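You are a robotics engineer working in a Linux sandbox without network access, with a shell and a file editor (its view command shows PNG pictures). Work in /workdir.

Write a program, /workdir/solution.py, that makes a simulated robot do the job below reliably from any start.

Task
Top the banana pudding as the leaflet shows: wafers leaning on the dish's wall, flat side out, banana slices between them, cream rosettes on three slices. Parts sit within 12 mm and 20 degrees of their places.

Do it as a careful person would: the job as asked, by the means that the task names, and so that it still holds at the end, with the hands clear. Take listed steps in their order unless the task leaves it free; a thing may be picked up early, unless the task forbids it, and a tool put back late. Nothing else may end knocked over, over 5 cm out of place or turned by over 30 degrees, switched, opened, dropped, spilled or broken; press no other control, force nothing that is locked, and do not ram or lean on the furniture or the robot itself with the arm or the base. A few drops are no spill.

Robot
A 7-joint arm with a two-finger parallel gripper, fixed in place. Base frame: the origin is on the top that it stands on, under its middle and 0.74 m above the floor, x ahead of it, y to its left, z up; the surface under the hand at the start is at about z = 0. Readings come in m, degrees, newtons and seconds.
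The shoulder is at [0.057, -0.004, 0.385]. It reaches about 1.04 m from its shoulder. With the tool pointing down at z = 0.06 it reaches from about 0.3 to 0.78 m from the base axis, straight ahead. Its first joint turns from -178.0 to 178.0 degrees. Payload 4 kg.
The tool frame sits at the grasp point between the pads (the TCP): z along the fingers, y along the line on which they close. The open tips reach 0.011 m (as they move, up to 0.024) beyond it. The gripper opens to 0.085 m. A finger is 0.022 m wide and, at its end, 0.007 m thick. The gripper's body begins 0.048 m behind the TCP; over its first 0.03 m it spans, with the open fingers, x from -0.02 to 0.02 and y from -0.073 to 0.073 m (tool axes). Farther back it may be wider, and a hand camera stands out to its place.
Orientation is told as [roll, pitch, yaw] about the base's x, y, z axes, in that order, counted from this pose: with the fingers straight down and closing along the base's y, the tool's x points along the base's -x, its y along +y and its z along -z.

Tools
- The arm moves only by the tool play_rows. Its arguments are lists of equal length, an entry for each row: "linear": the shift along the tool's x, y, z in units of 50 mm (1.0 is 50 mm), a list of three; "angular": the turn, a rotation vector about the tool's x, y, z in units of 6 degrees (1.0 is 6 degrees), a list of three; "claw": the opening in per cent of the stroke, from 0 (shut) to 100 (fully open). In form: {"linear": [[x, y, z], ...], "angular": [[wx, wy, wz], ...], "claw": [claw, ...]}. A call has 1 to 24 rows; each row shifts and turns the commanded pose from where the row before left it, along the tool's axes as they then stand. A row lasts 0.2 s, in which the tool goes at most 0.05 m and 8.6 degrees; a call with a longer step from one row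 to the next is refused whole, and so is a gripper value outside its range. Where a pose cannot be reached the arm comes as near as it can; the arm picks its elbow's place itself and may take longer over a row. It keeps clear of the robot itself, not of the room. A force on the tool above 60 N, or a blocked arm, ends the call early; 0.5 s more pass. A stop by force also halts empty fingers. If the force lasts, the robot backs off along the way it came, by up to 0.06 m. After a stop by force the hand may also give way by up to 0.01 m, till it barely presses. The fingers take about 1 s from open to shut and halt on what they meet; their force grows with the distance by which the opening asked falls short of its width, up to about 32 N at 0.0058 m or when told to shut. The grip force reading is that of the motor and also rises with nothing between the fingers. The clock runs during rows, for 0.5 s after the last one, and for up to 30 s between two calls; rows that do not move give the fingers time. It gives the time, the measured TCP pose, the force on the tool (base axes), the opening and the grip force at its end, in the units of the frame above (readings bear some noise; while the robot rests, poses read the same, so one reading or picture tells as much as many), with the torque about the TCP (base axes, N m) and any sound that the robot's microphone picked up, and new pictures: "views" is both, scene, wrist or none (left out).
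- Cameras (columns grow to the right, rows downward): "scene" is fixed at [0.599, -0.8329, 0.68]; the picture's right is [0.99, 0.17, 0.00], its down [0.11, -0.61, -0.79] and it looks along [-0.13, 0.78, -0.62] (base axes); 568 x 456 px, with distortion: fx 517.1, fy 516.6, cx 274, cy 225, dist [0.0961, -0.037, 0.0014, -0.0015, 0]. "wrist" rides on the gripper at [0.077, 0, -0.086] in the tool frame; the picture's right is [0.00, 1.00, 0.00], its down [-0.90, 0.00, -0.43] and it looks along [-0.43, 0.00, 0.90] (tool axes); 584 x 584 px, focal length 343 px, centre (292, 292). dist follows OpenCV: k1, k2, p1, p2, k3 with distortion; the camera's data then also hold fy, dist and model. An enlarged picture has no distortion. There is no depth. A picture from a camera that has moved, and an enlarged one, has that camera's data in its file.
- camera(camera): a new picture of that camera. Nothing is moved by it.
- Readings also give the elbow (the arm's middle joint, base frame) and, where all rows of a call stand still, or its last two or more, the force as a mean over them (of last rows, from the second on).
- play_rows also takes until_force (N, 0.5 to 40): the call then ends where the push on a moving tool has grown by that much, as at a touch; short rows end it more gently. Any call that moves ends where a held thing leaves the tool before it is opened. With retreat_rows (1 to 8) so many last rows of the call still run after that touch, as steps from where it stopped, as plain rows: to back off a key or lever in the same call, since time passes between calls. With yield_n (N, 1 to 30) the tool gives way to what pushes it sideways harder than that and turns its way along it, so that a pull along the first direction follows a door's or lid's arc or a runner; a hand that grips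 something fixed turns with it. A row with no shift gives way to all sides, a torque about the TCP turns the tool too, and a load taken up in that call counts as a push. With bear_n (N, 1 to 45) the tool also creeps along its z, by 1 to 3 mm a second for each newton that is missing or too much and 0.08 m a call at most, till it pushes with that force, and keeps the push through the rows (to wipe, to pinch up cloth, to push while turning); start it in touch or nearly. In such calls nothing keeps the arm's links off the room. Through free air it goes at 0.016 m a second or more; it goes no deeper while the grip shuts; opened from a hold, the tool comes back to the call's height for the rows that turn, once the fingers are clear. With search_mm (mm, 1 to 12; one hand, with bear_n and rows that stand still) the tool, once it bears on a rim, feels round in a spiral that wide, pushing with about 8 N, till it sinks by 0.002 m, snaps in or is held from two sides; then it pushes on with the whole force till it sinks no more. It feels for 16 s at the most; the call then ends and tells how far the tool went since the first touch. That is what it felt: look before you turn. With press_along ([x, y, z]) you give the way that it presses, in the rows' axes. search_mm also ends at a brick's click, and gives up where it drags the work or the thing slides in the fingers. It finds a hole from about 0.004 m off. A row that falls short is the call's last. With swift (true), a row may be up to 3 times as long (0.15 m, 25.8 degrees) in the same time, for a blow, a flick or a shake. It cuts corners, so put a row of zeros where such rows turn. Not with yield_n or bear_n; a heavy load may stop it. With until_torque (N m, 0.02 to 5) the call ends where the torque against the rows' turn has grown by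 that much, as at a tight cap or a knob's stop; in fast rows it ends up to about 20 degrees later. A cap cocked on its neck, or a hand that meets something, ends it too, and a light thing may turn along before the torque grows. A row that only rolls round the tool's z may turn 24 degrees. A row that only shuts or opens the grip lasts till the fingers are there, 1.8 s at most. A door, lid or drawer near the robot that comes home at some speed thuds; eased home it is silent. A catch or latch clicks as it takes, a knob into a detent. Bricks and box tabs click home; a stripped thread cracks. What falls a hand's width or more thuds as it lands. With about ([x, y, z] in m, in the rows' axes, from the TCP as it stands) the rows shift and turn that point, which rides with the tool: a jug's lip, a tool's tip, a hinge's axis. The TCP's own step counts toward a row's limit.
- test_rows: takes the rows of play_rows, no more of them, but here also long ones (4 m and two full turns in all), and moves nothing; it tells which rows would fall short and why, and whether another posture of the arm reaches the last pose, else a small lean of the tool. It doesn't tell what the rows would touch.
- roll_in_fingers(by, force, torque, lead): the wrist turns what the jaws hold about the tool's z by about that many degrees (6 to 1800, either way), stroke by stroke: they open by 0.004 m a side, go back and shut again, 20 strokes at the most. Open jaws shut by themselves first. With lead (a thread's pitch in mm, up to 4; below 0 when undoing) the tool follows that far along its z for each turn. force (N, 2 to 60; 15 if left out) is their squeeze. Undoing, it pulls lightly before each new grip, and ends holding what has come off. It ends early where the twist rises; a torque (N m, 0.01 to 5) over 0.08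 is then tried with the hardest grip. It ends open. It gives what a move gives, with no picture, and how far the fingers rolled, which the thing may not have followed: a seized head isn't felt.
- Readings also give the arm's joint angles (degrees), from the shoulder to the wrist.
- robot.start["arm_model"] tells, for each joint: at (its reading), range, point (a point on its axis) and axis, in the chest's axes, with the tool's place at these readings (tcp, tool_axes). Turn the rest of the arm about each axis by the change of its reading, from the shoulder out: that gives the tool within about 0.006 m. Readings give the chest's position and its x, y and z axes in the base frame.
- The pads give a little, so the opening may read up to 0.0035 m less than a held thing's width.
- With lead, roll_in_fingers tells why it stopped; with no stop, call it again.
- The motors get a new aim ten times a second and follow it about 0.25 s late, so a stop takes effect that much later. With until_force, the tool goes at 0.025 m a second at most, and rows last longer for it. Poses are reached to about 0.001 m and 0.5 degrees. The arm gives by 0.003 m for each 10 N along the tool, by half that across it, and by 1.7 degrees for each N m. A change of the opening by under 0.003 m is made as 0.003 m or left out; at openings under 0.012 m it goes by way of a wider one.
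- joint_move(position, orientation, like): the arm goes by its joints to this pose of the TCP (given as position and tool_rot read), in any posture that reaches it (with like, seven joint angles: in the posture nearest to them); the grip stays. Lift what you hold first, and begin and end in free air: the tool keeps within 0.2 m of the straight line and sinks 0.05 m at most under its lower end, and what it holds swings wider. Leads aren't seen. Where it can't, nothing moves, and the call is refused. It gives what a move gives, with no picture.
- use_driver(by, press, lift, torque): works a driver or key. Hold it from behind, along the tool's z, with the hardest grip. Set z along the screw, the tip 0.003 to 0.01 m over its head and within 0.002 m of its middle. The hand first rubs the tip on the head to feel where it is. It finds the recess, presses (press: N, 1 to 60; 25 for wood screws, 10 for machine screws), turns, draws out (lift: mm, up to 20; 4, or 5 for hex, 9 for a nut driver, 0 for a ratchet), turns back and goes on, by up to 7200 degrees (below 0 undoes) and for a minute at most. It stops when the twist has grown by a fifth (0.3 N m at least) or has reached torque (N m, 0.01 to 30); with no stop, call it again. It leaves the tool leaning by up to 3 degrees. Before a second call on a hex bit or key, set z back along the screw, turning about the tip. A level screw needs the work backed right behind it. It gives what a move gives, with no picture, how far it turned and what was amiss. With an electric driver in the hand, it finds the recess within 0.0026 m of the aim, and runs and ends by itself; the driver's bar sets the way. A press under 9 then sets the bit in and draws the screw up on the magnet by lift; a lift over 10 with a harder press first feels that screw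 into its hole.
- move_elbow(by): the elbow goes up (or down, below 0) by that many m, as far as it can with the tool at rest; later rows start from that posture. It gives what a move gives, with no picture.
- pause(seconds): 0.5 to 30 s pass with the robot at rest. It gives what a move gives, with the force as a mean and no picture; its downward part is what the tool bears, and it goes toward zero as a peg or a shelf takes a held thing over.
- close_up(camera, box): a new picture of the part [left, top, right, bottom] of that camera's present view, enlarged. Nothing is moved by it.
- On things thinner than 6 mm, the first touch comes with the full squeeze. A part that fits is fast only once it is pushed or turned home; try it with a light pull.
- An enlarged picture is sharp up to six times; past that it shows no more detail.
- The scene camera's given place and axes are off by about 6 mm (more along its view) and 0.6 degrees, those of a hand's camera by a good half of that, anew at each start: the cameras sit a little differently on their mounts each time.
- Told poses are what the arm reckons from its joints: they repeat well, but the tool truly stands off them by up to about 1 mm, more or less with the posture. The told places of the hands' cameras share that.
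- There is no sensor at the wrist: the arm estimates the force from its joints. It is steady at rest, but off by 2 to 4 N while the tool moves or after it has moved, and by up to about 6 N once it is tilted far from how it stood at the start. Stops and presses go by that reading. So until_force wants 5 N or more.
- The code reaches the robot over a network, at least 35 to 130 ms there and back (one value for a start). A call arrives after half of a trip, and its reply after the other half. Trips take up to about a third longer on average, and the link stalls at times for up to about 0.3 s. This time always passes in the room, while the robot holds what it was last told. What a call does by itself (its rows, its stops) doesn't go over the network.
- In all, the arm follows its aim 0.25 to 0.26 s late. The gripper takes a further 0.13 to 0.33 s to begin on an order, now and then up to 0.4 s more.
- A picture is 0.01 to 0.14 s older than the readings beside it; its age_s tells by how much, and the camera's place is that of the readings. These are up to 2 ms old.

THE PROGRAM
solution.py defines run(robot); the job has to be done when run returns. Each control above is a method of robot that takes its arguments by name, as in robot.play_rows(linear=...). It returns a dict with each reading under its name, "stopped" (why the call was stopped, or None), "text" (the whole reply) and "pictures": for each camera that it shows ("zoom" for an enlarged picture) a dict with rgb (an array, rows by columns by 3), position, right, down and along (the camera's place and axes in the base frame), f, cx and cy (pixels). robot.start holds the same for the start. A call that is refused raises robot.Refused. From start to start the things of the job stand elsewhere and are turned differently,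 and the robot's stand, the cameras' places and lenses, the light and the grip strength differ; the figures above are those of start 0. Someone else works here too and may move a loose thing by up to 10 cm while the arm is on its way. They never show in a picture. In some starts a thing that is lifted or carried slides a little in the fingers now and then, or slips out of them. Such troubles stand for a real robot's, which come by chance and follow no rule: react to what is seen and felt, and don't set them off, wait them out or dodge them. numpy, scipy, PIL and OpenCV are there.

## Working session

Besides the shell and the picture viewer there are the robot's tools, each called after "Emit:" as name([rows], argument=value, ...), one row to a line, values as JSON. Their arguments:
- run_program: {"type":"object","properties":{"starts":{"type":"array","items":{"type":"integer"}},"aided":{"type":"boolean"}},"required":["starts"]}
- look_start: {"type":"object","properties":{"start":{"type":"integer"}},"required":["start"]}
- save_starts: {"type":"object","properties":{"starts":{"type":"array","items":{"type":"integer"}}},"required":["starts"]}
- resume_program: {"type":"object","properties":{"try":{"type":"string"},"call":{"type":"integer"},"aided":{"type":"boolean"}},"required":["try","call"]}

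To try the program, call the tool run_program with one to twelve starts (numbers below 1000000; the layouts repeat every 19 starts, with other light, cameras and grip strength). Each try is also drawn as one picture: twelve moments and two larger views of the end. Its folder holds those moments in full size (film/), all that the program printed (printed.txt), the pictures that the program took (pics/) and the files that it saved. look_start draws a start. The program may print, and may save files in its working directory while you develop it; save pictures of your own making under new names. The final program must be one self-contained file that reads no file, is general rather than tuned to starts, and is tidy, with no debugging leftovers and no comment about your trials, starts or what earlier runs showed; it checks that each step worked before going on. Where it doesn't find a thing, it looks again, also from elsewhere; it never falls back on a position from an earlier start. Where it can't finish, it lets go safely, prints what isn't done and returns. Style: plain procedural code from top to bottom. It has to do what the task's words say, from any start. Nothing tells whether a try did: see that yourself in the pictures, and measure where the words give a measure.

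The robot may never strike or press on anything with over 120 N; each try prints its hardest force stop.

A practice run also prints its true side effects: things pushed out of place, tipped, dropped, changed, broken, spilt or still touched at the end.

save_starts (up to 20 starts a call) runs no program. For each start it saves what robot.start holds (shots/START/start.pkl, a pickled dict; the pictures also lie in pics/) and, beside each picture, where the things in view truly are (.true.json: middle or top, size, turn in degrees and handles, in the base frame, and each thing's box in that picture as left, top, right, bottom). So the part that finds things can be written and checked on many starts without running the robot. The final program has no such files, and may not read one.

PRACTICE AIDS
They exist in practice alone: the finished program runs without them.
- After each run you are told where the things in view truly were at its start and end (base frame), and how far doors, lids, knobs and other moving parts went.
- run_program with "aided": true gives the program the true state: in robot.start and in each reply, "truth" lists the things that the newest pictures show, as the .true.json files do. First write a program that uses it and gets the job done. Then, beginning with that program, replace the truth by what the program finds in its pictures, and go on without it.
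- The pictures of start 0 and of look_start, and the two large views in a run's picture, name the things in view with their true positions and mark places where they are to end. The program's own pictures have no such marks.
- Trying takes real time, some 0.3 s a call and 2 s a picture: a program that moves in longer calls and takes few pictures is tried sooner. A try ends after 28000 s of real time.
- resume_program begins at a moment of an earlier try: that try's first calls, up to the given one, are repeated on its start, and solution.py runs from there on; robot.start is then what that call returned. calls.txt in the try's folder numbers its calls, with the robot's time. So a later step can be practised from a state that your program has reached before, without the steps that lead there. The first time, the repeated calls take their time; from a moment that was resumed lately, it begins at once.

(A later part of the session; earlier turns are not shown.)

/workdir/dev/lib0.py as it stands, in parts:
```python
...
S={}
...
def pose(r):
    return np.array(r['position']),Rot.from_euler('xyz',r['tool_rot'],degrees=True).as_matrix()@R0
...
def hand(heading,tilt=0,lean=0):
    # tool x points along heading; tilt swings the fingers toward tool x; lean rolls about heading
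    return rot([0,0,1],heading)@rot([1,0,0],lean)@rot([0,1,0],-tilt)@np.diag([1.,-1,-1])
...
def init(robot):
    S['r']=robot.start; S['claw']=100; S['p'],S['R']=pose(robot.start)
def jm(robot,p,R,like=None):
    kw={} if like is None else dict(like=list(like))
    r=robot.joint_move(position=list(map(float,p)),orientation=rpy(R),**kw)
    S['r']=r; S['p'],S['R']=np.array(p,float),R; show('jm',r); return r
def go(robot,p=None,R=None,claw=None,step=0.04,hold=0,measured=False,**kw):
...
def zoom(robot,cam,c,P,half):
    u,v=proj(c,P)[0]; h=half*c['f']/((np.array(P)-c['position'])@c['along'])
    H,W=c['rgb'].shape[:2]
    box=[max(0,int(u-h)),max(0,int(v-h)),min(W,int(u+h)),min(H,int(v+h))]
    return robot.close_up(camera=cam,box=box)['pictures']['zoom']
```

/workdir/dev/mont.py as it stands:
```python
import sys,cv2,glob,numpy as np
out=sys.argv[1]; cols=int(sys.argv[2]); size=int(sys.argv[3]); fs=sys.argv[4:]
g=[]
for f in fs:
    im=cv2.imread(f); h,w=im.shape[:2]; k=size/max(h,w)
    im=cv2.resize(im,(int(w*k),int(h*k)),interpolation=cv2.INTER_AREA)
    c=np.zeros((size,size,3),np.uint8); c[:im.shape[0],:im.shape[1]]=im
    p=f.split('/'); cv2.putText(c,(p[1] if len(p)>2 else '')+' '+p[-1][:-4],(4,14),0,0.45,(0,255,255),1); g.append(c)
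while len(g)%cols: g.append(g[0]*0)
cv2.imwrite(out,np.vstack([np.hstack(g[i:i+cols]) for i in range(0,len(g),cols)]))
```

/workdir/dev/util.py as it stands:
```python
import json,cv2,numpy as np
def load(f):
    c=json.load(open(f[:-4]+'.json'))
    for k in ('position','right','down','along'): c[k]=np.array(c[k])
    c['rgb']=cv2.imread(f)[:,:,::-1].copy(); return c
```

```bash
cd /workdir; python3 dev/mont.py tmp/a.png 6 280 runs/008_start0/pics/*zoom.png runs/008_start11/pics/*zoom.png; python3 - <<'E'
import sys,glob; sys.path.insert(0,'dev')
from util import *; from lib0 import *
for f in sorted(glob.glob('runs/008_start0/pics/*zoom.png'))[-3:]+sorted(glob.glob('runs/008_start11/pics/*zoom.png'))[-3:]+sorted(glob.glob('runs/006_start0/pics/*zoom.png'))[-2:]:
    c=load(f); im=cv2.GaussianBlur(c['rgb'].astype(float),(0,0),1.5)
    m=(im[...,0]>im[...,2]).astype(np.uint8)
    n,l,st,ce=cv2.connectedComponentsWithStats(m); k=1+np.argmax(st[1:,4])
    v,u=np.nonzero(l==k)
    d=c['along']+np.outer((u-c['cx'])/c['f'],c['right'])+np.outer((v-c['cy'])/c['f'],c['down'])
    P=c['position']+d*((0.026-c['position'][2])/d[:,2])[:,None]
    w=P@c['right']; print(f,'width mm %.2f'%(1000*np.ptp(w)))
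E
```

```text
runs/008_start0/pics/292_zoom.png width mm 28.19
runs/008_start0/pics/311_zoom.png width mm 27.25
runs/008_start0/pics/331_zoom.png width mm 26.21
runs/008_start11/pics/292_zoom.png width mm 27.27
runs/008_start11/pics/312_zoom.png width mm 27.64
runs/008_start11/pics/331_zoom.png width mm 25.37
runs/006_start0/pics/120_zoom.png width mm 30.02
runs/006_start0/pics/127_zoom.png width mm 30.00
```

View /workdir/tmp/a.png

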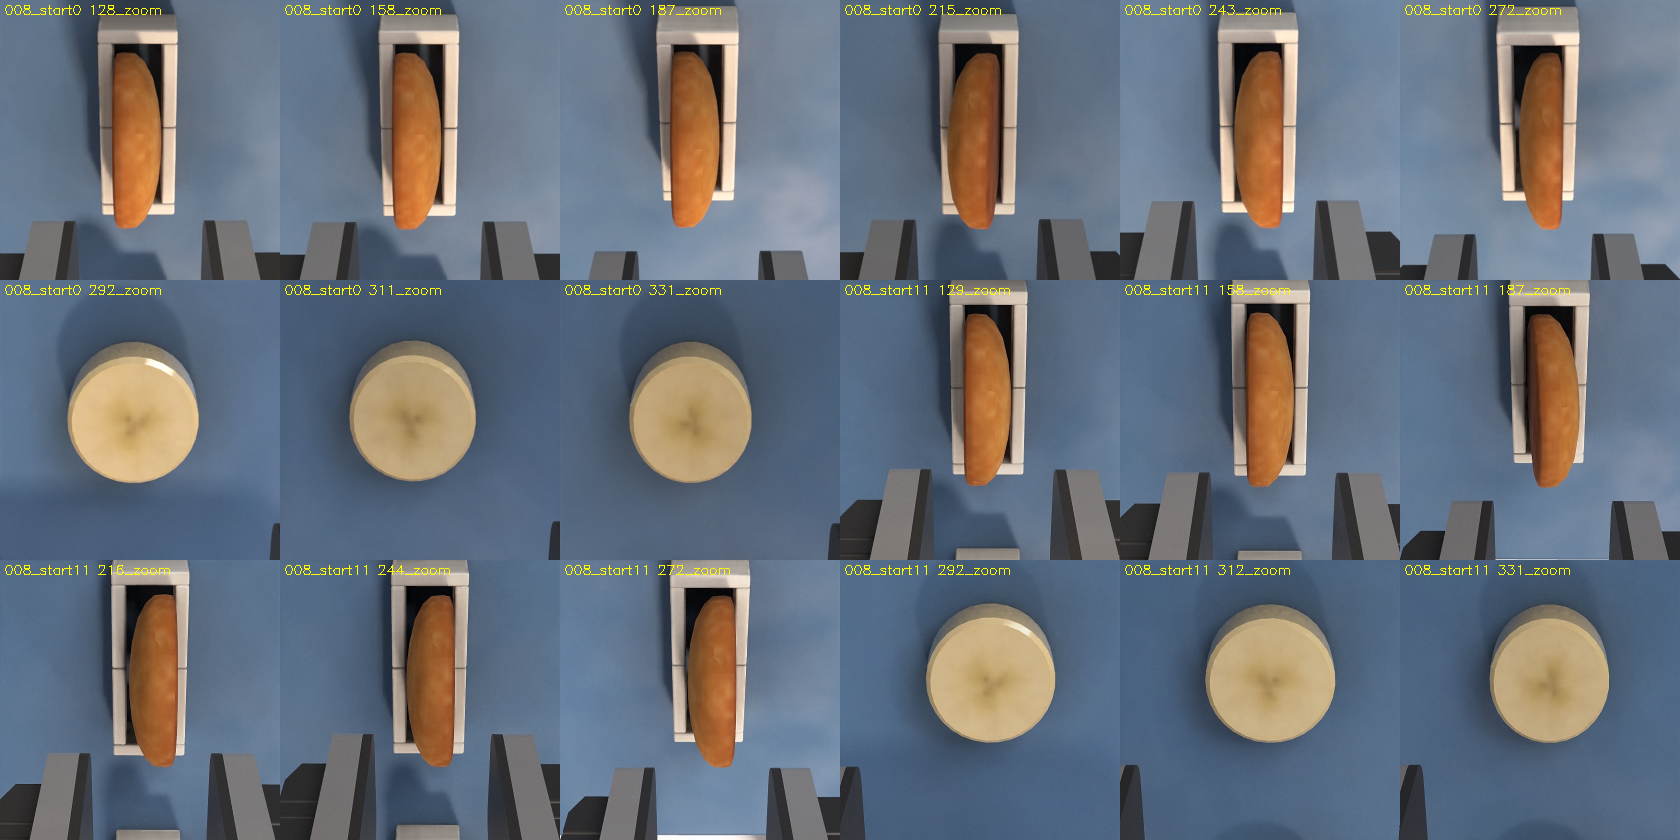

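```bash
cd /workdir; cat > dev/e6.py <<'E'
def grip(robot,*mm,quiet=False):
    S['claw']=mm[-1]/0.85
    r=robot.play_rows(linear=[[0,0,0]]*len(mm),angular=[[0,0,0]]*len(mm),claw=[m/.85 for m in mm]); S['r']=r
    if not quiet: rd(r)
    return r
def rd(r): print('%.1f/%.1f'%(r['gripper_width']*1000,r['grasp_force'])+('!' if r['stopped'] else ''),end=' ')
def show(t,r):
    if r['stopped']: print('STOP',r['stopped'],r['position'],r['joint angles'])
def width(robot,P):
    c=robot.camera(camera='wrist')['pictures']['wrist']; c=zoom(robot,'wrist',c,P,0.025)
    im=cv2.GaussianBlur(c['rgb'].astype(float),(0,0),1.5)
    m=(im[...,0]>im[...,2]).astype(np.uint8)
    n,l,st,ce=cv2.connectedComponentsWithStats(m); k=1+np.argmax(st[1:,4])
    v,u=np.nonzero(l==k)
    d=c['along']+np.outer((u-c['cx'])/c['f'],c['right'])+np.outer((v-c['cy'])/c['f'],c['down'])
    Q=c['position']+d*((0.026-c['position'][2])/d[:,2])[:,None]
    print('[%.2f]'%(1000*np.ptp(Q@c['right'])),end=' ')
def run(robot):
    init(robot)
    sl=[np.array(t['centre']) for t in robot.start['truth'] if 'slice' in t['name']]
    jm(robot,[0.55,-0.1,0.25],hand(-45),like=[8,30,0,80,0,70,40])
    seqs=[(29,),(28.5,),(28,),(27.5,),(31.7,28.5),(31.2,28)]
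    for P,seq in zip(sl,seqs):
        az=np.degrees(np.arctan2(P[1],P[0]-0.06)); r=np.hypot(P[1],P[0]-0.06)
        tilt=np.degrees(np.arcsin(max(0,r-0.69)/0.31))
        R=hand(az,tilt); G=np.array([P[0],P[1],0.0175+0.011*np.sin(np.radians(tilt))])-0.024*R[:,2]
        go(robot,G+[0,0,0.04],R,claw=50)
        print('\nslice',seq,'tilt %.0f'%tilt,end=': '); width(robot,P)
        go(robot,G,step=0.02,hold=1)
        for w in seq: grip(robot,w)
        grip(robot,w); 
        rd(go(robot,G+[0,0,0.02],step=0.01)); rd(go(robot,G+[-0.08,0.02,0.02])); rd(go(robot,G+[0,0,0.02])); rd(robot.pause(seconds=5))
        rd(go(robot,G+[0,0,0.0005],step=0.01,hold=1))
        grip(robot,38)
        go(robot,G+[0,0,0.04]); width(robot,P); robot.pause(seconds=10); width(robot,P)
E
cat dev/lib0.py dev/e6.py > solution.py
```

```text
(no output)
```

Emit:
run_program(starts=[0,11,14,3], aided=true)

```text
start 0: the program ran to its end; ended at 181 s after 111 calls; force stops 0; side effects: pd slice5 broken; picture: runs/009_start0/film.png
truly, at the start (base frame, m): large wafer middle [0.336, 0.194, 0.034], turned -45.0 degrees; thick banana slice middle [0.59, -0.272, 0.022], turned -45.0 degrees; large wafer middle [0.389, 0.141, 0.034], turned -45.0 degrees; thick banana slice middle [0.64, -0.322, 0.022], turned 10.0 degrees; large wafer middle [0.442, 0.088, 0.034], turned -45.0 degrees; thick banana slice middle [0.689, -0.371, 0.022], turned 65.0 degrees; large wafer middle [0.265, 0.124, 0.034], turned -45.0 degrees; thick banana slice middle [0.643, -0.219, 0.022], turned 120.0 degrees; large wafer middle [0.318, 0.071, 0.034], turned -45.0 degrees; thick banana slice middle [0.693, -0.269, 0.022], turned 175.0 degrees; large wafer middle [0.371, 0.018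, 0.034], turned -45.0 degrees; thick banana slice middle [0.767, -0.32, 0.022], turned 56.0 degrees; frozen cream rosette middle [0.711, -0.152, 0.028], turned -45.0 degrees; frozen cream rosette middle [0.76, -0.202, 0.028], turned -45.0 degrees; frozen cream rosette middle [0.81, -0.251, 0.028], turned -45.0 degrees; pudding dish middle [0.534, -0.074, 0.041], turned -45.0 degrees
truly, at the end (base frame, m): large wafer middle [0.336, 0.194, 0.035], turned -45.0 degrees; thick banana slice middle [0.59, -0.272, 0.022], turned -45.0 degrees; large wafer middle [0.389, 0.141, 0.035], turned -45.0 degrees; thick banana slice middle [0.64, -0.322, 0.022], turned 10.0 degrees; large wafer middle [0.442, 0.088, 0.035], turned -45.0 degrees; thick banana slice middle [0.69, -0.37, 0.022], turned 66.0 degrees; large wafer middle [0.265, 0.124, 0.035], turned -45.0 degrees; thick banana slice middle [0.643, -0.219, 0.022], turned 120.0 degrees; large wafer middle [0.318, 0.071, 0.035], turned -45.0 degrees; thick banana slice middle [0.693, -0.269, 0.022], turned 175.0 degrees; large wafer middle [0.371, 0.018, 0.035], turned -45.0 degrees; thick banana slice middle [0.768, -0.32, 0.022], turned 54.0 degrees; frozen cream rosette middle [0.711, -0.152, 0.028], turned -45.0 degrees; frozen cream rosette middle [0.76, -0.202, 0.028], turned -45.0 degrees; frozen cream rosette middle [0.81, -0.251, 0.028], turned -45.0 degrees; pudding dish middle [0.529, -0.072, 0.041], turned -48.0 degrees

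slice (29,) tilt 0: [29.83] 29.5/0.4 29.5/0.6 29.5/0.1 29.5/0.8 29.5/0.4 29.5/0.6 29.5/0.9 38.4/0.0 [29.90] [29.85] 
slice (28.5,) tilt 0: [29.85] 28.8/1.1 28.8/0.6 28.8/0.3 28.8/0.5 28.8/0.4 28.8/0.8 28.8/0.6 38.4/0.1 [29.90] [29.90] 
slice (28,) tilt 7: [29.85] 28.1/0.5 28.1/0.9 28.1/1.6 28.1/0.4 28.1/0.8 28.1/0.7 28.1/1.0 37.9/0.1 [30.13] [29.87] 
slice (27.5,) tilt 0: [29.95] 27.1/1.5 27.1/1.8 27.1/1.5 27.1/1.4 27.1/1.3 27.1/1.3 27.1/1.4 37.9/0.1 [29.92] [29.95] 
slice (31.7, 28.5) tilt 0: [29.95] 31.9/0.0 28.3/0.5 28.3/1.0 28.3/0.7 28.3/0.7 28.3/0.7 28.3/0.9 28.3/0.6 38.4/0.0 [29.88] [29.86] 
slice (31.2, 28) tilt 16: [29.93] 31.2/0.1 22.3/13.1 28.3/0.1! 28.3/0.1 28.3/0.0 28.3/0.1 28.3/0.0 28.3/0.2 38.4/0.1 [27.50] [27.30]

start 11: the program ran to its end; ended at 183 s after 111 calls; force stops 0; side effects: none; picture: runs/009_start11/film.png
truly, at the start (base frame, m): large wafer middle [0.336, 0.194, 0.034], turned -45.0 degrees; thick banana slice middle [0.59, -0.272, 0.022], turned -45.0 degrees; large wafer middle [0.389, 0.141, 0.034], turned -45.0 degrees; thick banana slice middle [0.64, -0.322, 0.022], turned 10.0 degrees; large wafer middle [0.442, 0.088, 0.034], turned -45.0 degrees; thick banana slice middle [0.689, -0.371, 0.022], turned 65.0 degrees; large wafer middle [0.265, 0.124, 0.034], turned -45.0 degrees; thick banana slice middle [0.643, -0.219, 0.022], turned 120.0 degrees; large wafer middle [0.318, 0.071, 0.034], turned -45.0 degrees; thick banana slice middle [0.693, -0.269, 0.022], turned 175.0 degrees; large wafer middle [0.371, 0.018, 0.034], turned -45.0 degrees; thick banana slice middle [0.733, -0.32, 0.022], turned 60.0 degrees; frozen cream rosette middle [0.711, -0.152, 0.028], turned -45.0 degrees; frozen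 cream rosette middle [0.76, -0.202, 0.028], turned -45.0 degrees; frozen cream rosette middle [0.81, -0.251, 0.028], turned -45.0 degrees; pudding dish middle [0.534, -0.074, 0.041], turned -45.0 degrees
truly, at the end (base frame, m): large wafer middle [0.336, 0.194, 0.035], turned -45.0 degrees; thick banana slice middle [0.591, -0.272, 0.022], turned -45.0 degrees; large wafer middle [0.389, 0.141, 0.035], turned -45.0 degrees; thick banana slice middle [0.639, -0.322, 0.022], turned 10.0 degrees; large wafer middle [0.442, 0.088, 0.035], turned -45.0 degrees; thick banana slice middle [0.689, -0.371, 0.022], turned 66.0 degrees; large wafer middle [0.265, 0.124, 0.035], turned -45.0 degrees; thick banana slice middle [0.644, -0.219, 0.022], turned 120.0 degrees; large wafer middle [0.318, 0.071, 0.035], turned -45.0 degrees; thick banana slice middle [0.693, -0.268, 0.022], turned 175.0 degrees; large wafer middle [0.371, 0.018, 0.035], turned -45.0 degrees; thick banana slice middle [0.734, -0.32, 0.022], turned 60.0 degrees; frozen cream rosette middle [0.711, -0.152, 0.028], turned -45.0 degrees; frozen cream rosette middle [0.76, -0.202, 0.028], turned -45.0 degrees; frozen cream rosette middle [0.81, -0.251, 0.028], turned -45.0 degrees; pudding dish middle [0.529, -0.071, 0.041], turned -48.0 degrees

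slice (29,) tilt 0: [28.92] 29.3/0.4 29.3/0.7 29.3/0.7 29.3/0.2 29.3/0.9 29.3/0.1 29.3/0.5 38.0/0.1 [28.93] [28.91] 
slice (28.5,) tilt 0: [28.84] 28.3/0.0! 28.9/0.4 28.9/0.5 28.9/0.6 28.9/0.9 28.9/1.0 28.9/0.5 37.6/0.1 [27.63] [27.63] 
slice (28,) tilt 7: [29.02] 27.9/0.9 27.9/1.2 27.9/1.1 27.9/1.4 27.9/1.1 27.9/0.3 27.9/0.8 38.0/0.0 [28.98] [29.01] 
slice (27.5,) tilt 0: [28.89] 27.2/2.9 27.2/1.8 27.2/1.8 27.2/1.3 27.2/1.6 27.2/1.9 27.2/1.7 38.0/0.0 [28.89] [28.88] 
slice (31.7, 28.5) tilt 0: [29.01] 31.9/0.1 26.4/0.0 28.3/0.0! 28.3/0.7 28.3/0.2 28.3/0.2 28.3/0.5 28.3/0.8 38.4/0.0 [27.97] [27.97] 
slice (31.2, 28) tilt 10: [29.06] 31.5/0.2 27.2/1.6 27.2/2.0 27.2/1.7 27.2/1.8 27.2/1.7 27.2/2.4 27.2/2.0 38.0/0.1 [29.10] [29.05]

start 14: the program ran to its end; ended at 181 s after 111 calls; force stops 0; side effects: none; picture: runs/009_start14/film.png
truly, at the start (base frame, m): large wafer middle [0.336, 0.194, 0.034], turned -45.0 degrees; thick banana slice middle [0.59, -0.272, 0.022], turned -45.0 degrees; large wafer middle [0.389, 0.141, 0.034], turned -45.0 degrees; thick banana slice middle [0.64, -0.322, 0.022], turned 10.0 degrees; large wafer middle [0.442, 0.088, 0.034], turned -45.0 degrees; thick banana slice middle [0.689, -0.371, 0.022], turned 65.0 degrees; large wafer middle [0.265, 0.124, 0.034], turned -45.0 degrees; thick banana slice middle [0.643, -0.219, 0.022], turned 120.0 degrees; large wafer middle [0.318, 0.071, 0.034], turned -45.0 degrees; thick banana slice middle [0.693, -0.269, 0.022], turned 175.0 degrees; large wafer middle [0.371, 0.018, 0.034], turned -45.0 degrees; thick banana slice middle [0.742, -0.318, 0.022], turned -130.0 degrees; frozen cream rosette middle [0.712, -0.125, 0.028], turned -127.0 degrees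; frozen cream rosette middle [0.76, -0.202, 0.028], turned -45.0 degrees; frozen cream rosette middle [0.83, -0.257, 0.028], turned -19.0 degrees; pudding dish middle [0.534, -0.074, 0.041], turned -45.0 degrees
truly, at the end (base frame, m): large wafer middle [0.336, 0.194, 0.035], turned -45.0 degrees; thick banana slice middle [0.59, -0.272, 0.022], turned -45.0 degrees; large wafer middle [0.389, 0.141, 0.035], turned -45.0 degrees; thick banana slice middle [0.64, -0.322, 0.022], turned 10.0 degrees; large wafer middle [0.442, 0.088, 0.035], turned -45.0 degrees; thick banana slice middle [0.689, -0.371, 0.022], turned 65.0 degrees; large wafer middle [0.265, 0.124, 0.035], turned -45.0 degrees; thick banana slice middle [0.644, -0.218, 0.022], turned 120.0 degrees; large wafer middle [0.318, 0.071, 0.035], turned -45.0 degrees; thick banana slice middle [0.692, -0.268, 0.022], turned 175.0 degrees; large wafer middle [0.371, 0.018, 0.035], turned -45.0 degrees; thick banana slice middle [0.743, -0.318, 0.022], turned -128.0 degrees; frozen cream rosette middle [0.712, -0.125, 0.028], turned -127.0 degrees; frozen cream rosette middle [0.76, -0.202, 0.028], turned -45.0 degrees; frozen cream rosette middle [0.83, -0.257, 0.028], turned -19.0 degrees; pudding dish middle [0.528, -0.071, 0.041], turned -48.0 degrees

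slice (29,) tilt 0: [30.31] 29.5/0.3 30.0/0.8 30.0/0.2 29.5/0.7 30.0/0.3 30.0/0.8 30.0/0.5 37.5/0.0 [30.24] [30.29] 
slice (28.5,) tilt 0: [30.22] 28.5/0.0! 28.8/0.0 28.8/0.8 28.8/0.6 28.8/0.1 28.8/0.4 28.8/0.5 37.5/0.0 [29.75] [29.75] 
slice (28,) tilt 7: [30.14] 28.0/0.8 28.0/1.4 28.0/1.0 28.0/1.3 28.0/0.3 28.0/1.3 28.0/0.7 38.0/0.0 [30.19] [30.15] 
slice (27.5,) tilt 0: [30.34] 27.2/2.0 27.5/2.7 27.2/2.3 27.2/0.8 27.2/2.0 27.2/1.5 27.2/2.3 38.0/0.1 [30.32] [30.27] 
slice (31.7, 28.5) tilt 0: [30.42] 32.0/0.2 28.5/0.5 28.5/0.8 28.5/0.7 28.5/1.4 28.5/1.2 28.5/1.1 28.5/0.9 38.5/0.1 [30.36] [30.37] 
slice (31.2, 28) tilt 12: [30.16] 31.5/0.1 23.5/17.0 27.5/0.0! 27.5/0.0 27.5/0.0 27.5/0.1 27.5/0.1 27.5/0.0 37.5/0.1 [28.77] [28.63]

start 3: the program ran to its end; ended at 187 s after 111 calls; force stops 0; side effects: none; picture: runs/009_start3/film.png
truly, at the start (base frame, m): large wafer middle [0.336, 0.194, 0.034], turned -45.0 degrees; thick banana slice middle [0.59, -0.272, 0.022], turned -45.0 degrees; large wafer middle [0.389, 0.141, 0.034], turned -45.0 degrees; thick banana slice middle [0.657, -0.322, 0.022], turned -123.0 degrees; large wafer middle [0.442, 0.088, 0.034], turned -45.0 degrees; thick banana slice middle [0.689, -0.371, 0.022], turned 65.0 degrees; large wafer middle [0.265, 0.124, 0.034], turned -45.0 degrees; thick banana slice middle [0.662, -0.225, 0.022], turned -138.0 degrees; large wafer middle [0.318, 0.071, 0.034], turned -45.0 degrees; thick banana slice middle [0.693, -0.269, 0.022], turned 175.0 degrees; large wafer middle [0.371, 0.018, 0.034], turned -45.0 degrees; thick banana slice middle [0.757, -0.308, 0.022], turned -28.0 degrees; frozen cream rosette middle [0.711, -0.152, 0.028], turned -45.0 degrees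; frozen cream rosette middle [0.76, -0.202, 0.028], turned -45.0 degrees; frozen cream rosette middle [0.81, -0.251, 0.028], turned -45.0 degrees; pudding leaflet middle [0.726, 0.118, 0.133], turned -45.0 degrees
truly, at the end (base frame, m): large wafer middle [0.336, 0.194, 0.034], turned -45.0 degrees; thick banana slice middle [0.59, -0.272, 0.022], turned -45.0 degrees; large wafer middle [0.389, 0.141, 0.034], turned -45.0 degrees; thick banana slice middle [0.657, -0.322, 0.022], turned -123.0 degrees; large wafer middle [0.442, 0.088, 0.034], turned -45.0 degrees; thick banana slice middle [0.689, -0.371, 0.022], turned 65.0 degrees; large wafer middle [0.265, 0.124, 0.034], turned -45.0 degrees; thick banana slice middle [0.662, -0.224, 0.022], turned -138.0 degrees; large wafer middle [0.318, 0.071, 0.034], turned -45.0 degrees; thick banana slice middle [0.693, -0.269, 0.022], turned 175.0 degrees; large wafer middle [0.371, 0.018, 0.034], turned -45.0 degrees; thick banana slice middle [0.756, -0.308, 0.022], turned -27.0 degrees; frozen cream rosette middle [0.711, -0.152, 0.028], turned -45.0 degrees; frozen cream rosette middle [0.76, -0.202, 0.028], turned -45.0 degrees; frozen cream rosette middle [0.81, -0.251, 0.028], turned -45.0 degrees; pudding dish middle [0.534, -0.074, 0.041], turned -45.0 degrees

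slice (29,) tilt 0: [29.47] 29.6/0.0 29.6/0.2 29.6/0.8 29.6/0.8 29.6/1.0 29.6/0.4 29.6/0.5 37.4/0.0 [29.47] [29.43] 
slice (28.5,) tilt 0: [29.48] 28.9/0.0 28.9/0.4 28.9/0.8 28.9/0.4 28.9/0.1 28.9/0.4 28.9/0.3 37.8/0.2 [29.42] [29.44] 
slice (28,) tilt 7: [29.44] 28.5/1.1 28.5/1.5 28.5/1.2 28.5/1.1 28.5/1.3 28.5/1.3 28.5/0.9 37.8/0.0 [29.40] [29.41] 
slice (27.5,) tilt 0: [29.44] 27.7/1.9 28.1/1.0 27.7/1.4 27.7/1.3 27.7/1.5 27.7/1.6 STOP stopped in row 3: the held thing left the tool; the commanded pose is now the measured one [0.6621, -0.2243, 0.0421] [-9.5, 70.0, 26.7, 59.2, -30.0, 56.9, 16.3]
27.7/1.5! 38.2/0.0 [29.50] [29.50] 
slice (31.7, 28.5) tilt 0: [29.47] 31.6/0.1 28.9/1.2 28.9/0.5 28.9/0.7 28.9/0.3 28.9/1.2 28.9/1.0 28.9/0.7 37.4/0.0 [29.55] [29.43] 
slice (31.2, 28) tilt 13: [29.45] 31.6/0.1 28.1/1.1 28.1/0.8 28.1/1.2 28.1/0.9 28.1/0.8 28.1/0.8 28.1/1.4 37.8/0.1 [29.60] [29.47]
```

```bash
cd /workdir; cat > dev/e7.py <<'E'
def rows(robot,mm,wiggle=0):
    S['claw']=mm[-1]/0.85
    t=S['r']['time']
    lin=[[wiggle*(-1)**i,0,0] for i in range(len(mm))]
    r=robot.play_rows(linear=lin,angular=[[0,0,0]]*len(mm),claw=[m/.85 for m in mm]); S['r']=r; r['dt']=r['time']-t
    if r['stopped']: S['p'],S['R']=pose(r)
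    return r
def rd(r): print('%.1f/%.1f'%(r['gripper_width']*1000,r['grasp_force'])+('!' if r['stopped'] else ''),end=' ')
def show(t,r):
    if r['stopped']: print('STOP',r['stopped'],r['position'],r['joint angles'])
def width(robot,P):
    c=robot.camera(camera='wrist')['pictures']['wrist']; c=zoom(robot,'wrist',c,P,0.025)
    im=cv2.GaussianBlur(c['rgb'].astype(float),(0,0),1.5)
    m=(im[...,0]>im[...,2]).astype(np.uint8)
    n,l,st,ce=cv2.connectedComponentsWithStats(m); k=1+np.argmax(st[1:,4])
    v,u=np.nonzero(l==k)
    d=c['along']+np.outer((u-c['cx'])/c['f'],c['right'])+np.outer((v-c['cy'])/c['f'],c['down'])
    Q=c['position']+d*((0.026-c['position'][2])/d[:,2])[:,None]
    return 1000*np.ptp(Q@c['right'])
def run(robot):
    init(robot)
    sl=[np.array(t['centre']) for t in robot.start['truth'] if 'slice' in t['name']]
    jm(robot,[0.55,-0.1,0.25],hand(-45),like=[8,30,0,80,0,70,40])
    seqs=[(42.5,(29.2,),0),(42.5,(28,),0),(55,(28.5,),0),(42.5,(39,35.5,32,28.5),0),(42.5,(28.5,28.5,28.5,28.5),0.004),(42.5,(28.5,),0)]
    for P,(a,seq,wg) in zip(sl,seqs):
        az=np.degrees(np.arctan2(P[1],P[0]-0.06)); r=np.hypot(P[1],P[0]-0.06)
        tilt=np.degrees(np.arcsin(max(0,r-0.69)/0.31))
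        R=hand(az,tilt); G=np.array([P[0],P[1],0.0175+0.011*np.sin(np.radians(tilt))])-0.024*R[:,2]
        go(robot,G+[0,0,0.05],R,claw=50)
        print('\n',a,seq,wg,end=': '); w0=width(robot,P)
        go(robot,G,step=0.02,hold=1)
        for i in range(14):
            rows(robot,(a,)); r=rows(robot,seq,wg); rd(r)
            if r['stopped'] or r['grasp_force']>4 or r['gripper_width']*1000<seq[-1]-1.2: print('dt%.1f'%r['dt'],end=' '); break
        rows(robot,(42,))
        go(robot,G+[0,0,0.05]); print('dent %.2f'%(w0-width(robot,P)),end='')
E
cat dev/lib0.py dev/e7.py > solution.py
```

```text
(no output)
```

Emit:
run_program(starts=[19,11,14,3], aided=true)

```text
start 19: the program ran to its end; ended at 130 s after 123 calls; force stops 0; side effects: none; picture: runs/010_start19/film.png
truly, at the start (base frame, m): large wafer middle [0.336, 0.194, 0.034], turned -45.0 degrees; thick banana slice middle [0.59, -0.272, 0.022], turned -45.0 degrees; large wafer middle [0.389, 0.141, 0.034], turned -45.0 degrees; thick banana slice middle [0.64, -0.322, 0.022], turned 10.0 degrees; large wafer middle [0.442, 0.088, 0.034], turned -45.0 degrees; thick banana slice middle [0.689, -0.371, 0.022], turned 65.0 degrees; large wafer middle [0.265, 0.124, 0.034], turned -45.0 degrees; thick banana slice middle [0.643, -0.219, 0.022], turned 120.0 degrees; large wafer middle [0.318, 0.071, 0.034], turned -45.0 degrees; thick banana slice middle [0.693, -0.269, 0.022], turned 175.0 degrees; large wafer middle [0.371, 0.018, 0.034], turned -45.0 degrees; thick banana slice middle [0.767, -0.32, 0.022], turned 56.0 degrees; frozen cream rosette middle [0.711, -0.152, 0.028], turned -45.0 degrees; frozen cream rosette middle [0.76, -0.202, 0.028], turned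 -45.0 degrees; frozen cream rosette middle [0.81, -0.251, 0.028], turned -45.0 degrees; pudding dish middle [0.534, -0.074, 0.041], turned -45.0 degrees
truly, at the end (base frame, m): large wafer middle [0.336, 0.194, 0.034], turned -45.0 degrees; thick banana slice middle [0.591, -0.273, 0.022], turned -45.0 degrees; large wafer middle [0.389, 0.141, 0.034], turned -45.0 degrees; thick banana slice middle [0.64, -0.322, 0.022], turned 10.0 degrees; large wafer middle [0.442, 0.088, 0.034], turned -45.0 degrees; thick banana slice middle [0.69, -0.371, 0.022], turned 65.0 degrees; large wafer middle [0.265, 0.124, 0.034], turned -45.0 degrees; thick banana slice middle [0.644, -0.219, 0.022], turned 120.0 degrees; large wafer middle [0.318, 0.071, 0.034], turned -45.0 degrees; thick banana slice middle [0.693, -0.269, 0.022], turned 175.0 degrees; large wafer middle [0.371, 0.018, 0.034], turned -45.0 degrees; thick banana slice middle [0.767, -0.32, 0.022], turned 53.0 degrees; frozen cream rosette middle [0.711, -0.152, 0.028], turned -45.0 degrees; frozen cream rosette middle [0.76, -0.202, 0.028], turned -45.0 degrees; frozen cream rosette middle [0.81, -0.251, 0.028], turned -45.0 degrees; pudding dish middle [0.534, -0.074, 0.041], turned -45.0 degrees

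 42.5 (29.2,) 0: 29.1/0.9 29.1/1.0 29.5/0.5 29.5/0.5 30.1/0.1 30.1/0.6 30.1/0.2 30.1/0.2 29.1/0.7 29.1/0.5 29.5/0.8 29.5/1.1 30.1/0.0 30.1/0.6 dent -0.06
 42.5 (28,) 0: 28.5/2.0 28.5/0.0! dt1.9 dent 1.85
 55 (28.5,) 0: 28.5/1.1 28.8/1.0 28.8/0.9 28.5/1.2! dt2.1 dent -0.02
 42.5 (39, 35.5, 32, 28.5) 0: 25.7/19.3 dt1.4 dent 1.71
 42.5 (28.5, 28.5, 28.5, 28.5) 0.004: 28.8/1.2 27.9/0.0! dt1.8 dent 0.71
 42.5 (28.5,) 0: 28.5/0.9 28.8/0.8 29.1/1.1 29.1/0.5 28.8/0.5 29.1/0.8 29.1/0.1 28.5/0.7 28.8/1.1 29.1/1.1 29.1/0.5 28.8/0.4 28.8/0.7 29.1/1.0 dent 0.05

start 11: the program ran to its end; ended at 110 s after 101 calls; force stops 0; side effects: none; picture: runs/010_start11/film.png
truly, at the start (base frame, m): large wafer middle [0.336, 0.194, 0.034], turned -45.0 degrees; thick banana slice middle [0.59, -0.272, 0.022], turned -45.0 degrees; large wafer middle [0.389, 0.141, 0.034], turned -45.0 degrees; thick banana slice middle [0.64, -0.322, 0.022], turned 10.0 degrees; large wafer middle [0.442, 0.088, 0.034], turned -45.0 degrees; thick banana slice middle [0.689, -0.371, 0.022], turned 65.0 degrees; large wafer middle [0.265, 0.124, 0.034], turned -45.0 degrees; thick banana slice middle [0.643, -0.219, 0.022], turned 120.0 degrees; large wafer middle [0.318, 0.071, 0.034], turned -45.0 degrees; thick banana slice middle [0.693, -0.269, 0.022], turned 175.0 degrees; large wafer middle [0.371, 0.018, 0.034], turned -45.0 degrees; thick banana slice middle [0.733, -0.32, 0.022], turned 60.0 degrees; frozen cream rosette middle [0.711, -0.152, 0.028], turned -45.0 degrees; frozen cream rosette middle [0.76, -0.202, 0.028], turned -45.0 degrees; frozen cream rosette middle [0.81, -0.251, 0.028], turned -45.0 degrees; pudding dish middle [0.534, -0.074, 0.041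], turned -45.0 degrees
truly, at the end (base frame, m): large wafer middle [0.336, 0.194, 0.034], turned -45.0 degrees; thick banana slice middle [0.591, -0.272, 0.022], turned -46.0 degrees; large wafer middle [0.389, 0.141, 0.034], turned -45.0 degrees; thick banana slice middle [0.64, -0.322, 0.022], turned 10.0 degrees; large wafer middle [0.442, 0.088, 0.034], turned -45.0 degrees; thick banana slice middle [0.69, -0.371, 0.022], turned 65.0 degrees; large wafer middle [0.265, 0.124, 0.034], turned -45.0 degrees; thick banana slice middle [0.644, -0.219, 0.022], turned 120.0 degrees; large wafer middle [0.318, 0.071, 0.034], turned -45.0 degrees; thick banana slice middle [0.693, -0.269, 0.022], turned 175.0 degrees; large wafer middle [0.371, 0.018, 0.034], turned -45.0 degrees; thick banana slice middle [0.734, -0.32, 0.022], turned 60.0 degrees; frozen cream rosette middle [0.711, -0.152, 0.028], turned -45.0 degrees; frozen cream rosette middle [0.76, -0.202, 0.028], turned -45.0 degrees; frozen cream rosette middle [0.81, -0.251, 0.028], turned -45.0 degrees; pudding dish middle [0.534, -0.074, 0.041], turned -45.0 degrees

 42.5 (29.2,) 0: 30.0/0.0 29.3/0.3 29.3/0.7 29.3/0.7 29.6/0.6 29.6/0.7 30.0/1.0 30.0/0.0 30.0/0.0 30.0/0.0 30.0/0.0 29.3/0.4 29.3/0.8 29.6/0.6 dent 0.02
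 42.5 (28,) 0: 25.6/19.0 dt1.2 dent 1.38
 55 (28.5,) 0: 28.9/0.7 28.9/0.8 28.9/0.4 30.4/1.3! dt2.0 dent -0.02
 42.5 (39, 35.5, 32, 28.5) 0: 25.6/20.6 dt1.4 dent 1.12
 42.5 (28.5, 28.5, 28.5, 28.5) 0.004: 28.9/0.2 28.9/0.1 27.9/0.0! dt2.0 dent 1.13
 42.5 (28.5,) 0: 28.3/0.9 28.9/1.3 27.2/2.7 dt1.2 dent 0.01

start 14: the program ran to its end; ended at 128 s after 119 calls; force stops 0; side effects: none; picture: runs/010_start14/film.png
truly, at the start (base frame, m): large wafer middle [0.336, 0.194, 0.034], turned -45.0 degrees; thick banana slice middle [0.59, -0.272, 0.022], turned -45.0 degrees; large wafer middle [0.389, 0.141, 0.034], turned -45.0 degrees; thick banana slice middle [0.64, -0.322, 0.022], turned 10.0 degrees; large wafer middle [0.442, 0.088, 0.034], turned -45.0 degrees; thick banana slice middle [0.689, -0.371, 0.022], turned 65.0 degrees; large wafer middle [0.265, 0.124, 0.034], turned -45.0 degrees; thick banana slice middle [0.643, -0.219, 0.022], turned 120.0 degrees; large wafer middle [0.318, 0.071, 0.034], turned -45.0 degrees; thick banana slice middle [0.693, -0.269, 0.022], turned 175.0 degrees; large wafer middle [0.371, 0.018, 0.034], turned -45.0 degrees; thick banana slice middle [0.742, -0.318, 0.022], turned -130.0 degrees; frozen cream rosette middle [0.712, -0.125, 0.028], turned -127.0 degrees; frozen cream rosette middle [0.76, -0.202, 0.028], turned -45.0 degrees; frozen cream rosette middle [0.83, -0.257, 0.028], turned -19.0 degrees; pudding dish middle [0.534, -0.074, 0.041], turned -45.0 degrees
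truly, at the end (base frame, m): large wafer middle [0.336, 0.194, 0.034], turned -45.0 degrees; thick banana slice middle [0.591, -0.272, 0.022], turned -45.0 degrees; large wafer middle [0.389, 0.141, 0.034], turned -45.0 degrees; thick banana slice middle [0.641, -0.322, 0.022], turned 10.0 degrees; large wafer middle [0.442, 0.088, 0.034], turned -45.0 degrees; thick banana slice middle [0.689, -0.37, 0.022], turned 65.0 degrees; large wafer middle [0.265, 0.124, 0.034], turned -45.0 degrees; thick banana slice middle [0.644, -0.219, 0.022], turned 120.0 degrees; large wafer middle [0.318, 0.071, 0.034], turned -45.0 degrees; thick banana slice middle [0.693, -0.269, 0.022], turned 175.0 degrees; large wafer middle [0.371, 0.018, 0.034], turned -45.0 degrees; thick banana slice middle [0.743, -0.318, 0.022], turned -129.0 degrees; frozen cream rosette middle [0.712, -0.125, 0.028], turned -127.0 degrees; frozen cream rosette middle [0.76, -0.202, 0.028], turned -45.0 degrees; frozen cream rosette middle [0.83, -0.257, 0.028], turned -19.0 degrees; pudding dish middle [0.534, -0.074, 0.041], turned -45.0 degrees

 42.5 (29.2,) 0: 29.5/0.8 30.0/0.3 30.0/0.4 30.0/0.0 29.3/0.1 29.3/1.0 29.3/0.1 29.5/0.8 29.5/0.2 30.0/0.6 30.0/0.2 30.0/0.1 29.3/0.3 29.3/0.7 dent -0.00
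 42.5 (28,) 0: 37.5/0.0! dt2.0 dent -0.00
 55 (28.5,) 0: 28.8/0.8 28.5/0.0! dt2.3 dent 1.16
 42.5 (39, 35.5, 32, 28.5) 0: 28.8/0.9 28.8/1.0 26.0/18.5 dt1.6 dent 0.87
 42.5 (28.5, 28.5, 28.5, 28.5) 0.004: 28.0/0.1! dt1.8 dent 1.37
 42.5 (28.5,) 0: 28.5/1.0 28.8/0.9 29.3/1.0 29.3/0.7 28.8/1.0 28.8/0.8 29.3/1.2 29.3/1.0 28.8/0.7 28.8/1.1 29.3/1.2 29.3/0.2 28.5/0.2 28.8/0.8 dent -0.08

start 3: the program ran to its end; ended at 166 s after 149 calls; force stops 0; side effects: none; picture: runs/010_start3/film.png
truly, at the start (base frame, m): large wafer middle [0.336, 0.194, 0.034], turned -45.0 degrees; thick banana slice middle [0.59, -0.272, 0.022], turned -45.0 degrees; large wafer middle [0.389, 0.141, 0.034], turned -45.0 degrees; thick banana slice middle [0.657, -0.322, 0.022], turned -123.0 degrees; large wafer middle [0.442, 0.088, 0.034], turned -45.0 degrees; thick banana slice middle [0.689, -0.371, 0.022], turned 65.0 degrees; large wafer middle [0.265, 0.124, 0.034], turned -45.0 degrees; thick banana slice middle [0.662, -0.225, 0.022], turned -138.0 degrees; large wafer middle [0.318, 0.071, 0.034], turned -45.0 degrees; thick banana slice middle [0.693, -0.269, 0.022], turned 175.0 degrees; large wafer middle [0.371, 0.018, 0.034], turned -45.0 degrees; thick banana slice middle [0.757, -0.308, 0.022], turned -28.0 degrees; frozen cream rosette middle [0.711, -0.152, 0.028], turned -45.0 degrees; frozen cream rosette middle [0.76, -0.202, 0.028], turned -45.0 degrees; frozen cream rosette middle [0.81, -0.251, 0.028], turned -45.0 degrees; pudding leaflet middle [0.726, 0.118, 0.133], turned -45.0 degrees
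truly, at the end (base frame, m): large wafer middle [0.336, 0.194, 0.034], turned -45.0 degrees; thick banana slice middle [0.59, -0.272, 0.022], turned -45.0 degrees; large wafer middle [0.389, 0.141, 0.034], turned -45.0 degrees; thick banana slice middle [0.657, -0.322, 0.022], turned -123.0 degrees; large wafer middle [0.442, 0.088, 0.034], turned -45.0 degrees; thick banana slice middle [0.69, -0.372, 0.022], turned 65.0 degrees; large wafer middle [0.265, 0.124, 0.034], turned -45.0 degrees; thick banana slice middle [0.662, -0.225, 0.022], turned -138.0 degrees; large wafer middle [0.318, 0.071, 0.034], turned -45.0 degrees; thick banana slice middle [0.693, -0.269, 0.022], turned 176.0 degrees; large wafer middle [0.371, 0.018, 0.034], turned -45.0 degrees; thick banana slice middle [0.757, -0.308, 0.022], turned -26.0 degrees; frozen cream rosette middle [0.711, -0.152, 0.028], turned -45.0 degrees; frozen cream rosette middle [0.76, -0.202, 0.028], turned -45.0 degrees; frozen cream rosette middle [0.81, -0.251, 0.028], turned -45.0 degrees; pudding dish middle [0.534, -0.074, 0.041], turned -45.0 degrees

 42.5 (29.2,) 0: 29.6/0.2 30.0/0.3 30.0/0.2 29.3/0.2 29.3/0.2 29.3/0.0 29.6/0.8 29.6/0.1 30.0/0.2 30.0/0.3 30.0/0.1 29.3/0.4 29.3/0.2 29.3/0.4 dent 0.00
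 42.5 (28,) 0: 27.3/3.2 28.5/1.4 27.3/3.3 28.5/0.9 21.8/11.6 dt1.8 dent 1.95
 55 (28.5,) 0: 32.4/0.1! dt2.1 dent -0.03
 42.5 (39, 35.5, 32, 28.5) 0: 28.5/1.0 28.9/1.6 28.9/0.7 28.5/0.7 28.9/0.9 28.9/0.6 28.5/1.0 28.9/0.5 28.9/0.6 28.9/0.6 28.9/0.4 27.7/14.3 dt1.6 dent 1.59
 42.5 (28.5, 28.5, 28.5, 28.5) 0.004: 28.9/1.2 28.9/0.4 27.3/2.4 31.6/0.1! dt1.9 dent 1.25
 42.5 (28.5,) 0: 28.9/1.0 28.9/0.9 29.3/0.3 28.5/1.0 28.9/0.9 29.3/0.9 29.3/0.7 28.5/1.4 28.9/0.2 28.9/0.9 29.3/0.9 28.5/0.4 28.9/0.7 29.3/0.9 dent 0.01
```

```bash
cd /workdir; cat > dev/aided.py <<'E'
import numpy as np, cv2, pickle
from scipy.spatial.transform import Rotation as Rot
np.set_printoptions(precision=4,suppress=True,linewidth=200)
R0=np.diag([-1.,1,-1]); UP=np.array([0,0,1.])
S={}; LOG=[]
def rot(axis,deg):
    a=np.array(axis,float); return Rot.from_rotvec(a/np.linalg.norm(a)*np.radians(deg)).as_matrix()
def pose(r):
    return np.array(r['position']),Rot.from_euler('xyz',r['tool_rot'],degrees=True).as_matrix()@R0
def hand(heading,tilt=0,lean=0):
    return rot([0,0,1],heading)@rot([1,0,0],lean)@rot([0,1,0],-tilt)@np.diag([1.,-1,-1])
def play(robot,lin,ang,**kw):
    r=robot.play_rows(linear=lin,angular=ang,claw=[S['claw']]*len(lin),**kw); S['r']=r
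    if r['stopped']:
        print('  STOP t=%.1f'%r['time'],r['stopped'][:90],r['position'],r['joint angles'],r['gripper_width'],r['grasp_force'],[l for l in r['text'].split('\n') if 'sound' in l or 'heard' in l]); S['p'],S['R']=pose(r)
    return r
def go(robot,p=None,R=None,step=0.04,hold=0):
    p0,Ra=S['p'],S['R']
    p=p0 if p is None else np.array(p,float); R=Ra if R is None else R
    rv=Rot.from_matrix(Ra.T@R).as_rotvec()
    n=int(max(1,np.ceil(np.linalg.norm(p-p0)/step),np.ceil(np.degrees(np.linalg.norm(rv))/8)))
    lin=[];ang=[];Rc=Ra
    for i in range(n):
        lin.append((Rc.T@(p-p0)/n/0.05).tolist()); ang.append((np.degrees(rv)/n/6).tolist()); Rc=Rc@Rot.from_rotvec(rv/n).as_matrix()
    lin+=[[0,0,0]]*hold; ang+=[[0,0,0]]*hold
    for i in range(0,len(lin),24):
        r=play(robot,lin[i:i+24],ang[i:i+24])
        if r['stopped']: return False
    S['p'],S['R']=p,R
    e=np.linalg.norm(pose(r)[0]-p)
    if e>0.002: print('  err',(pose(r)[0]-p)*1000,r['joint angles'])
    return True
def must(robot,p=None,R=None,**kw):
    p=S['p'] if p is None else p; R=S['R'] if R is None else R
    return go(robot,p,R,**kw) or go(robot,p,R,**kw)
def jaws(robot,mm):
    S['claw']=min(100,mm/.85); return play(robot,[[0,0,0]],[[0,0,0]])
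def proj(c,P):
    d=np.atleast_2d(P)-c['position']; x=d@c['right']/(d@c['along']); y=d@c['down']/(d@c['along'])
    return np.c_[c['f']*x+c['cx'],c.get('fy',c['f'])*y+c['cy']]
def keep(tag,c,r):
    LOG.append(dict(tag=tag,truth=r.get('truth'),r={k:v for k,v in S['r'].items() if k not in('pictures','truth','text','arm_model')},cam={k:v for k,v in c.items() if k!='rgb'},png=cv2.imencode('.png',c['rgb'][:,:,::-1])[1]))
def look(robot,tag,cam='wrist'):
    r=robot.camera(camera=cam); c=r['pictures'][cam]; keep(tag,c,r); S['truth']=r.get('truth',[]); return c
def things(name): return [t for t in S['truth'] if name in t['name']]
def tilt_for(P,heading):
    for t in sorted(range(-30,46),key=abs):
        R=hand(heading,t)
        d=[np.linalg.norm(P+[0,0,h]-0.3335*R[:,2]-[0.06,0,0.385]) for h in (0,0.08)]
        if min(d)>0.285 and max(d)<0.705: return t
def squeeze(robot,width,need):
    free=width
    for i in range(6):
        r=jaws(robot,free-0.9); w=r['gripper_width']*1000
        print('  grip %.1f -> %.1f/%.1f'%(free-0.9,w,r['grasp_force']))
        if r['grasp_force']>=need or (need<1 and w<29.65): return
        free=min(free-0.1,w); jaws(robot,width+5+0.3*i)
def run(robot):
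    try: job(robot)
    finally: pickle.dump(LOG,open('log.pkl','wb'))
def job(robot):
    S['r']=robot.start; S['claw']=100; S['p'],S['R']=pose(robot.start); S['truth']=robot.start['truth']
    w=things('wafer'); yaw=w[0]['yaw']; A=rot(UP,yaw)
    loc=np.array([A.T@t['centre'] for t in w]); D=A@[loc[:,0].max()+0.18,(loc[:,1].max()+loc[:,1].min())/2,0]
    W=lambda u,v,z: D+A@np.array([u,v,z])
    inv=lambda P: A.T@(np.array(P)-D)
    j7=robot.start['joint angles'][6]
    h0=np.degrees(np.arctan2(S['R'][1,0],S['R'][0,0]))
    must(robot,W(-0.05,-0.05,0.3),hand(h0+np.sign(j7)*80)); print(j7,S['r']['joint angles'])
    for k,(u,v,z,h,t,l) in enumerate([(0,0,.22,0,0,0),(0,-0.02,.2,80,0,0),(0,0.02,.2,-80,0,0),(0.2,0,.22,10,15,0),(-0.24,0,.2,0,-10,0)]):
        must(robot,W(u,v,z),hand(yaw+h,t,l),hold=1); look(robot,'survey%d'%k)
    print(S['r']['joint angles'])
    jobs=[('wafer',u,s) for s in (1,-1) for u in (0.05,0,-0.05)]+[('slice',u,s) for u in (-0.05,0,0.05) for s in (1,-1)]+[('rosette',-0.05,1),('rosette',0,-1),('rosette',0.05,1)]
    look(robot,'scene','scene'); seen=S['truth']
    for n,(kind,u,s) in enumerate(jobs):
        if n==6:
            must(robot,W(0.2,0,.22),hand(yaw+10,15),hold=1); look(robot,'survey'); seen=S['truth']
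        if n==0: seen=LOG[-2]['truth']
        c=[t for t in seen if kind in t['name'] and abs(inv(t['centre'])[0])>0.11 and (kind!='wafer' or inv(t['centre'])[1]*s>0)]
        if not c: print('none',kind); continue
        t=min(c,key=lambda t:abs(inv(t['centre'])[0])); seen=[x for x in seen if x is not t]; P=np.array(t['centre'])
        h=yaw if kind=='wafer' else np.degrees(np.arctan2(P[1],P[0]-0.06)); tilt=tilt_for(P,h); R=hand(h,tilt)
        print(n,kind,'t=%.1f'%S['r']['time'],P,'tilt',tilt)
        S['claw']={'wafer':20,'slice':44,'rosette':40}[kind]/.85
        must(robot,[P[0],P[1],0.11]-0.024*R[:,2],R,hold=1); look(robot,'hover %d %s'%(n,kind))
        Q=min((np.array(x['centre']) for x in things(kind)),key=lambda q:np.linalg.norm(q-P),default=P)
        if np.linalg.norm(Q-P)>0.003: print('  MOVED',P,Q); P=Q; must(robot,[P[0],P[1],0.11]-0.024*R[:,2],R)
        if kind=='wafer': G=np.array([P[0],P[1],0.0345])-0.0305*R[:,2]
        else: G=np.array([P[0],P[1],0.0175+0.011*abs(np.sin(np.radians(tilt)))])-0.024*R[:,2]+R[:,0]*[1,1,0]*0.005*tilt/30
        must(robot,G+[0,0,0.035]); must(robot,G,step=0.015,hold=1)
        if kind=='rosette': r=jaws(robot,21.5); print('  grip',r['gripper_width'],r['grasp_force'])
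        else: squeeze(robot,*{'wafer':(9.7,1.0),'slice':(30.05,0.4)}[kind])
        ok=go(robot,G+[0,0,0.08],step=0.02)
        R2=hand(yaw,0) if kind=='wafer' else hand(yaw+10,tilt)
        ok=ok and go(robot,W(u*0.5,0,0.125)-0.024*R2[:,2],R2,hold=1)
        if not ok: robot.pause(seconds=1)
        look(robot,'carry %d %s'%(n,kind))
        p,Rm=pose(S['r']); held=min(things(kind),key=lambda x:np.linalg.norm(x['centre']-p),default=None)
        off=Rm.T@(held['centre']-p) if held else np.ones(3)
        print('  in hand',np.round(off*1000,1),'expected',np.round(R.T@(P-G)*1000,1),held and held['tilt'],S['r']['gripper_width'],S['r']['grasp_force'],[ (t['centre'],t['yaw']) for t in things('dish') if np.linalg.norm((t['centre']-D)[:2])>0.002])
        if np.linalg.norm(off)>0.045:
            print('  LOST',[(np.round(inv(x['centre'])*1000),x['tilt']) for x in things(kind)]); look(robot,'lost','scene'); print('  LOST',[(np.round(inv(x['centre'])*1000),x['tilt']) for x in things(kind)])
            must(robot,S['p']*[1,1,0]+[0,0,0.15]); continue
        if kind=='wafer':
            a=np.radians(27); up=A@[0,s*np.sin(a),np.cos(a)]; nin=A@[0,-s*np.cos(a),np.sin(a)]
            R2=hand(yaw,0,-27*s); T=W(u,s*0.0616,0.046)+up*(0.0185+0.001)+nin*(0.0047+0.001)-R2@[off[0],0,off[2]]; back=up
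        else:
            T=W(u,s*0.022,{'slice':0.0515+0.002,'rosette':0.057+0.0122+0.0015}[kind])-R2@off; back=UP
        must(robot,T+[0,0,0.03],R2); must(robot,T,step=0.012,hold=1)
        jaws(robot,{'wafer':16,'slice':37,'rosette':32}[kind])
        must(robot,T+back*0.04,step=0.015)
        must(robot,W(-0.03,0,0.17),hand(yaw,10),hold=1); look(robot,'check %d %s'%(n,kind))
        x=min(things(kind),key=lambda x:np.linalg.norm(x['centre']-T),default=None); print('  placed',x and (np.round(inv(x['centre'])*1000),x['tilt']))
E
cp dev/aided.py solution.py
```

```text
(no output)
```

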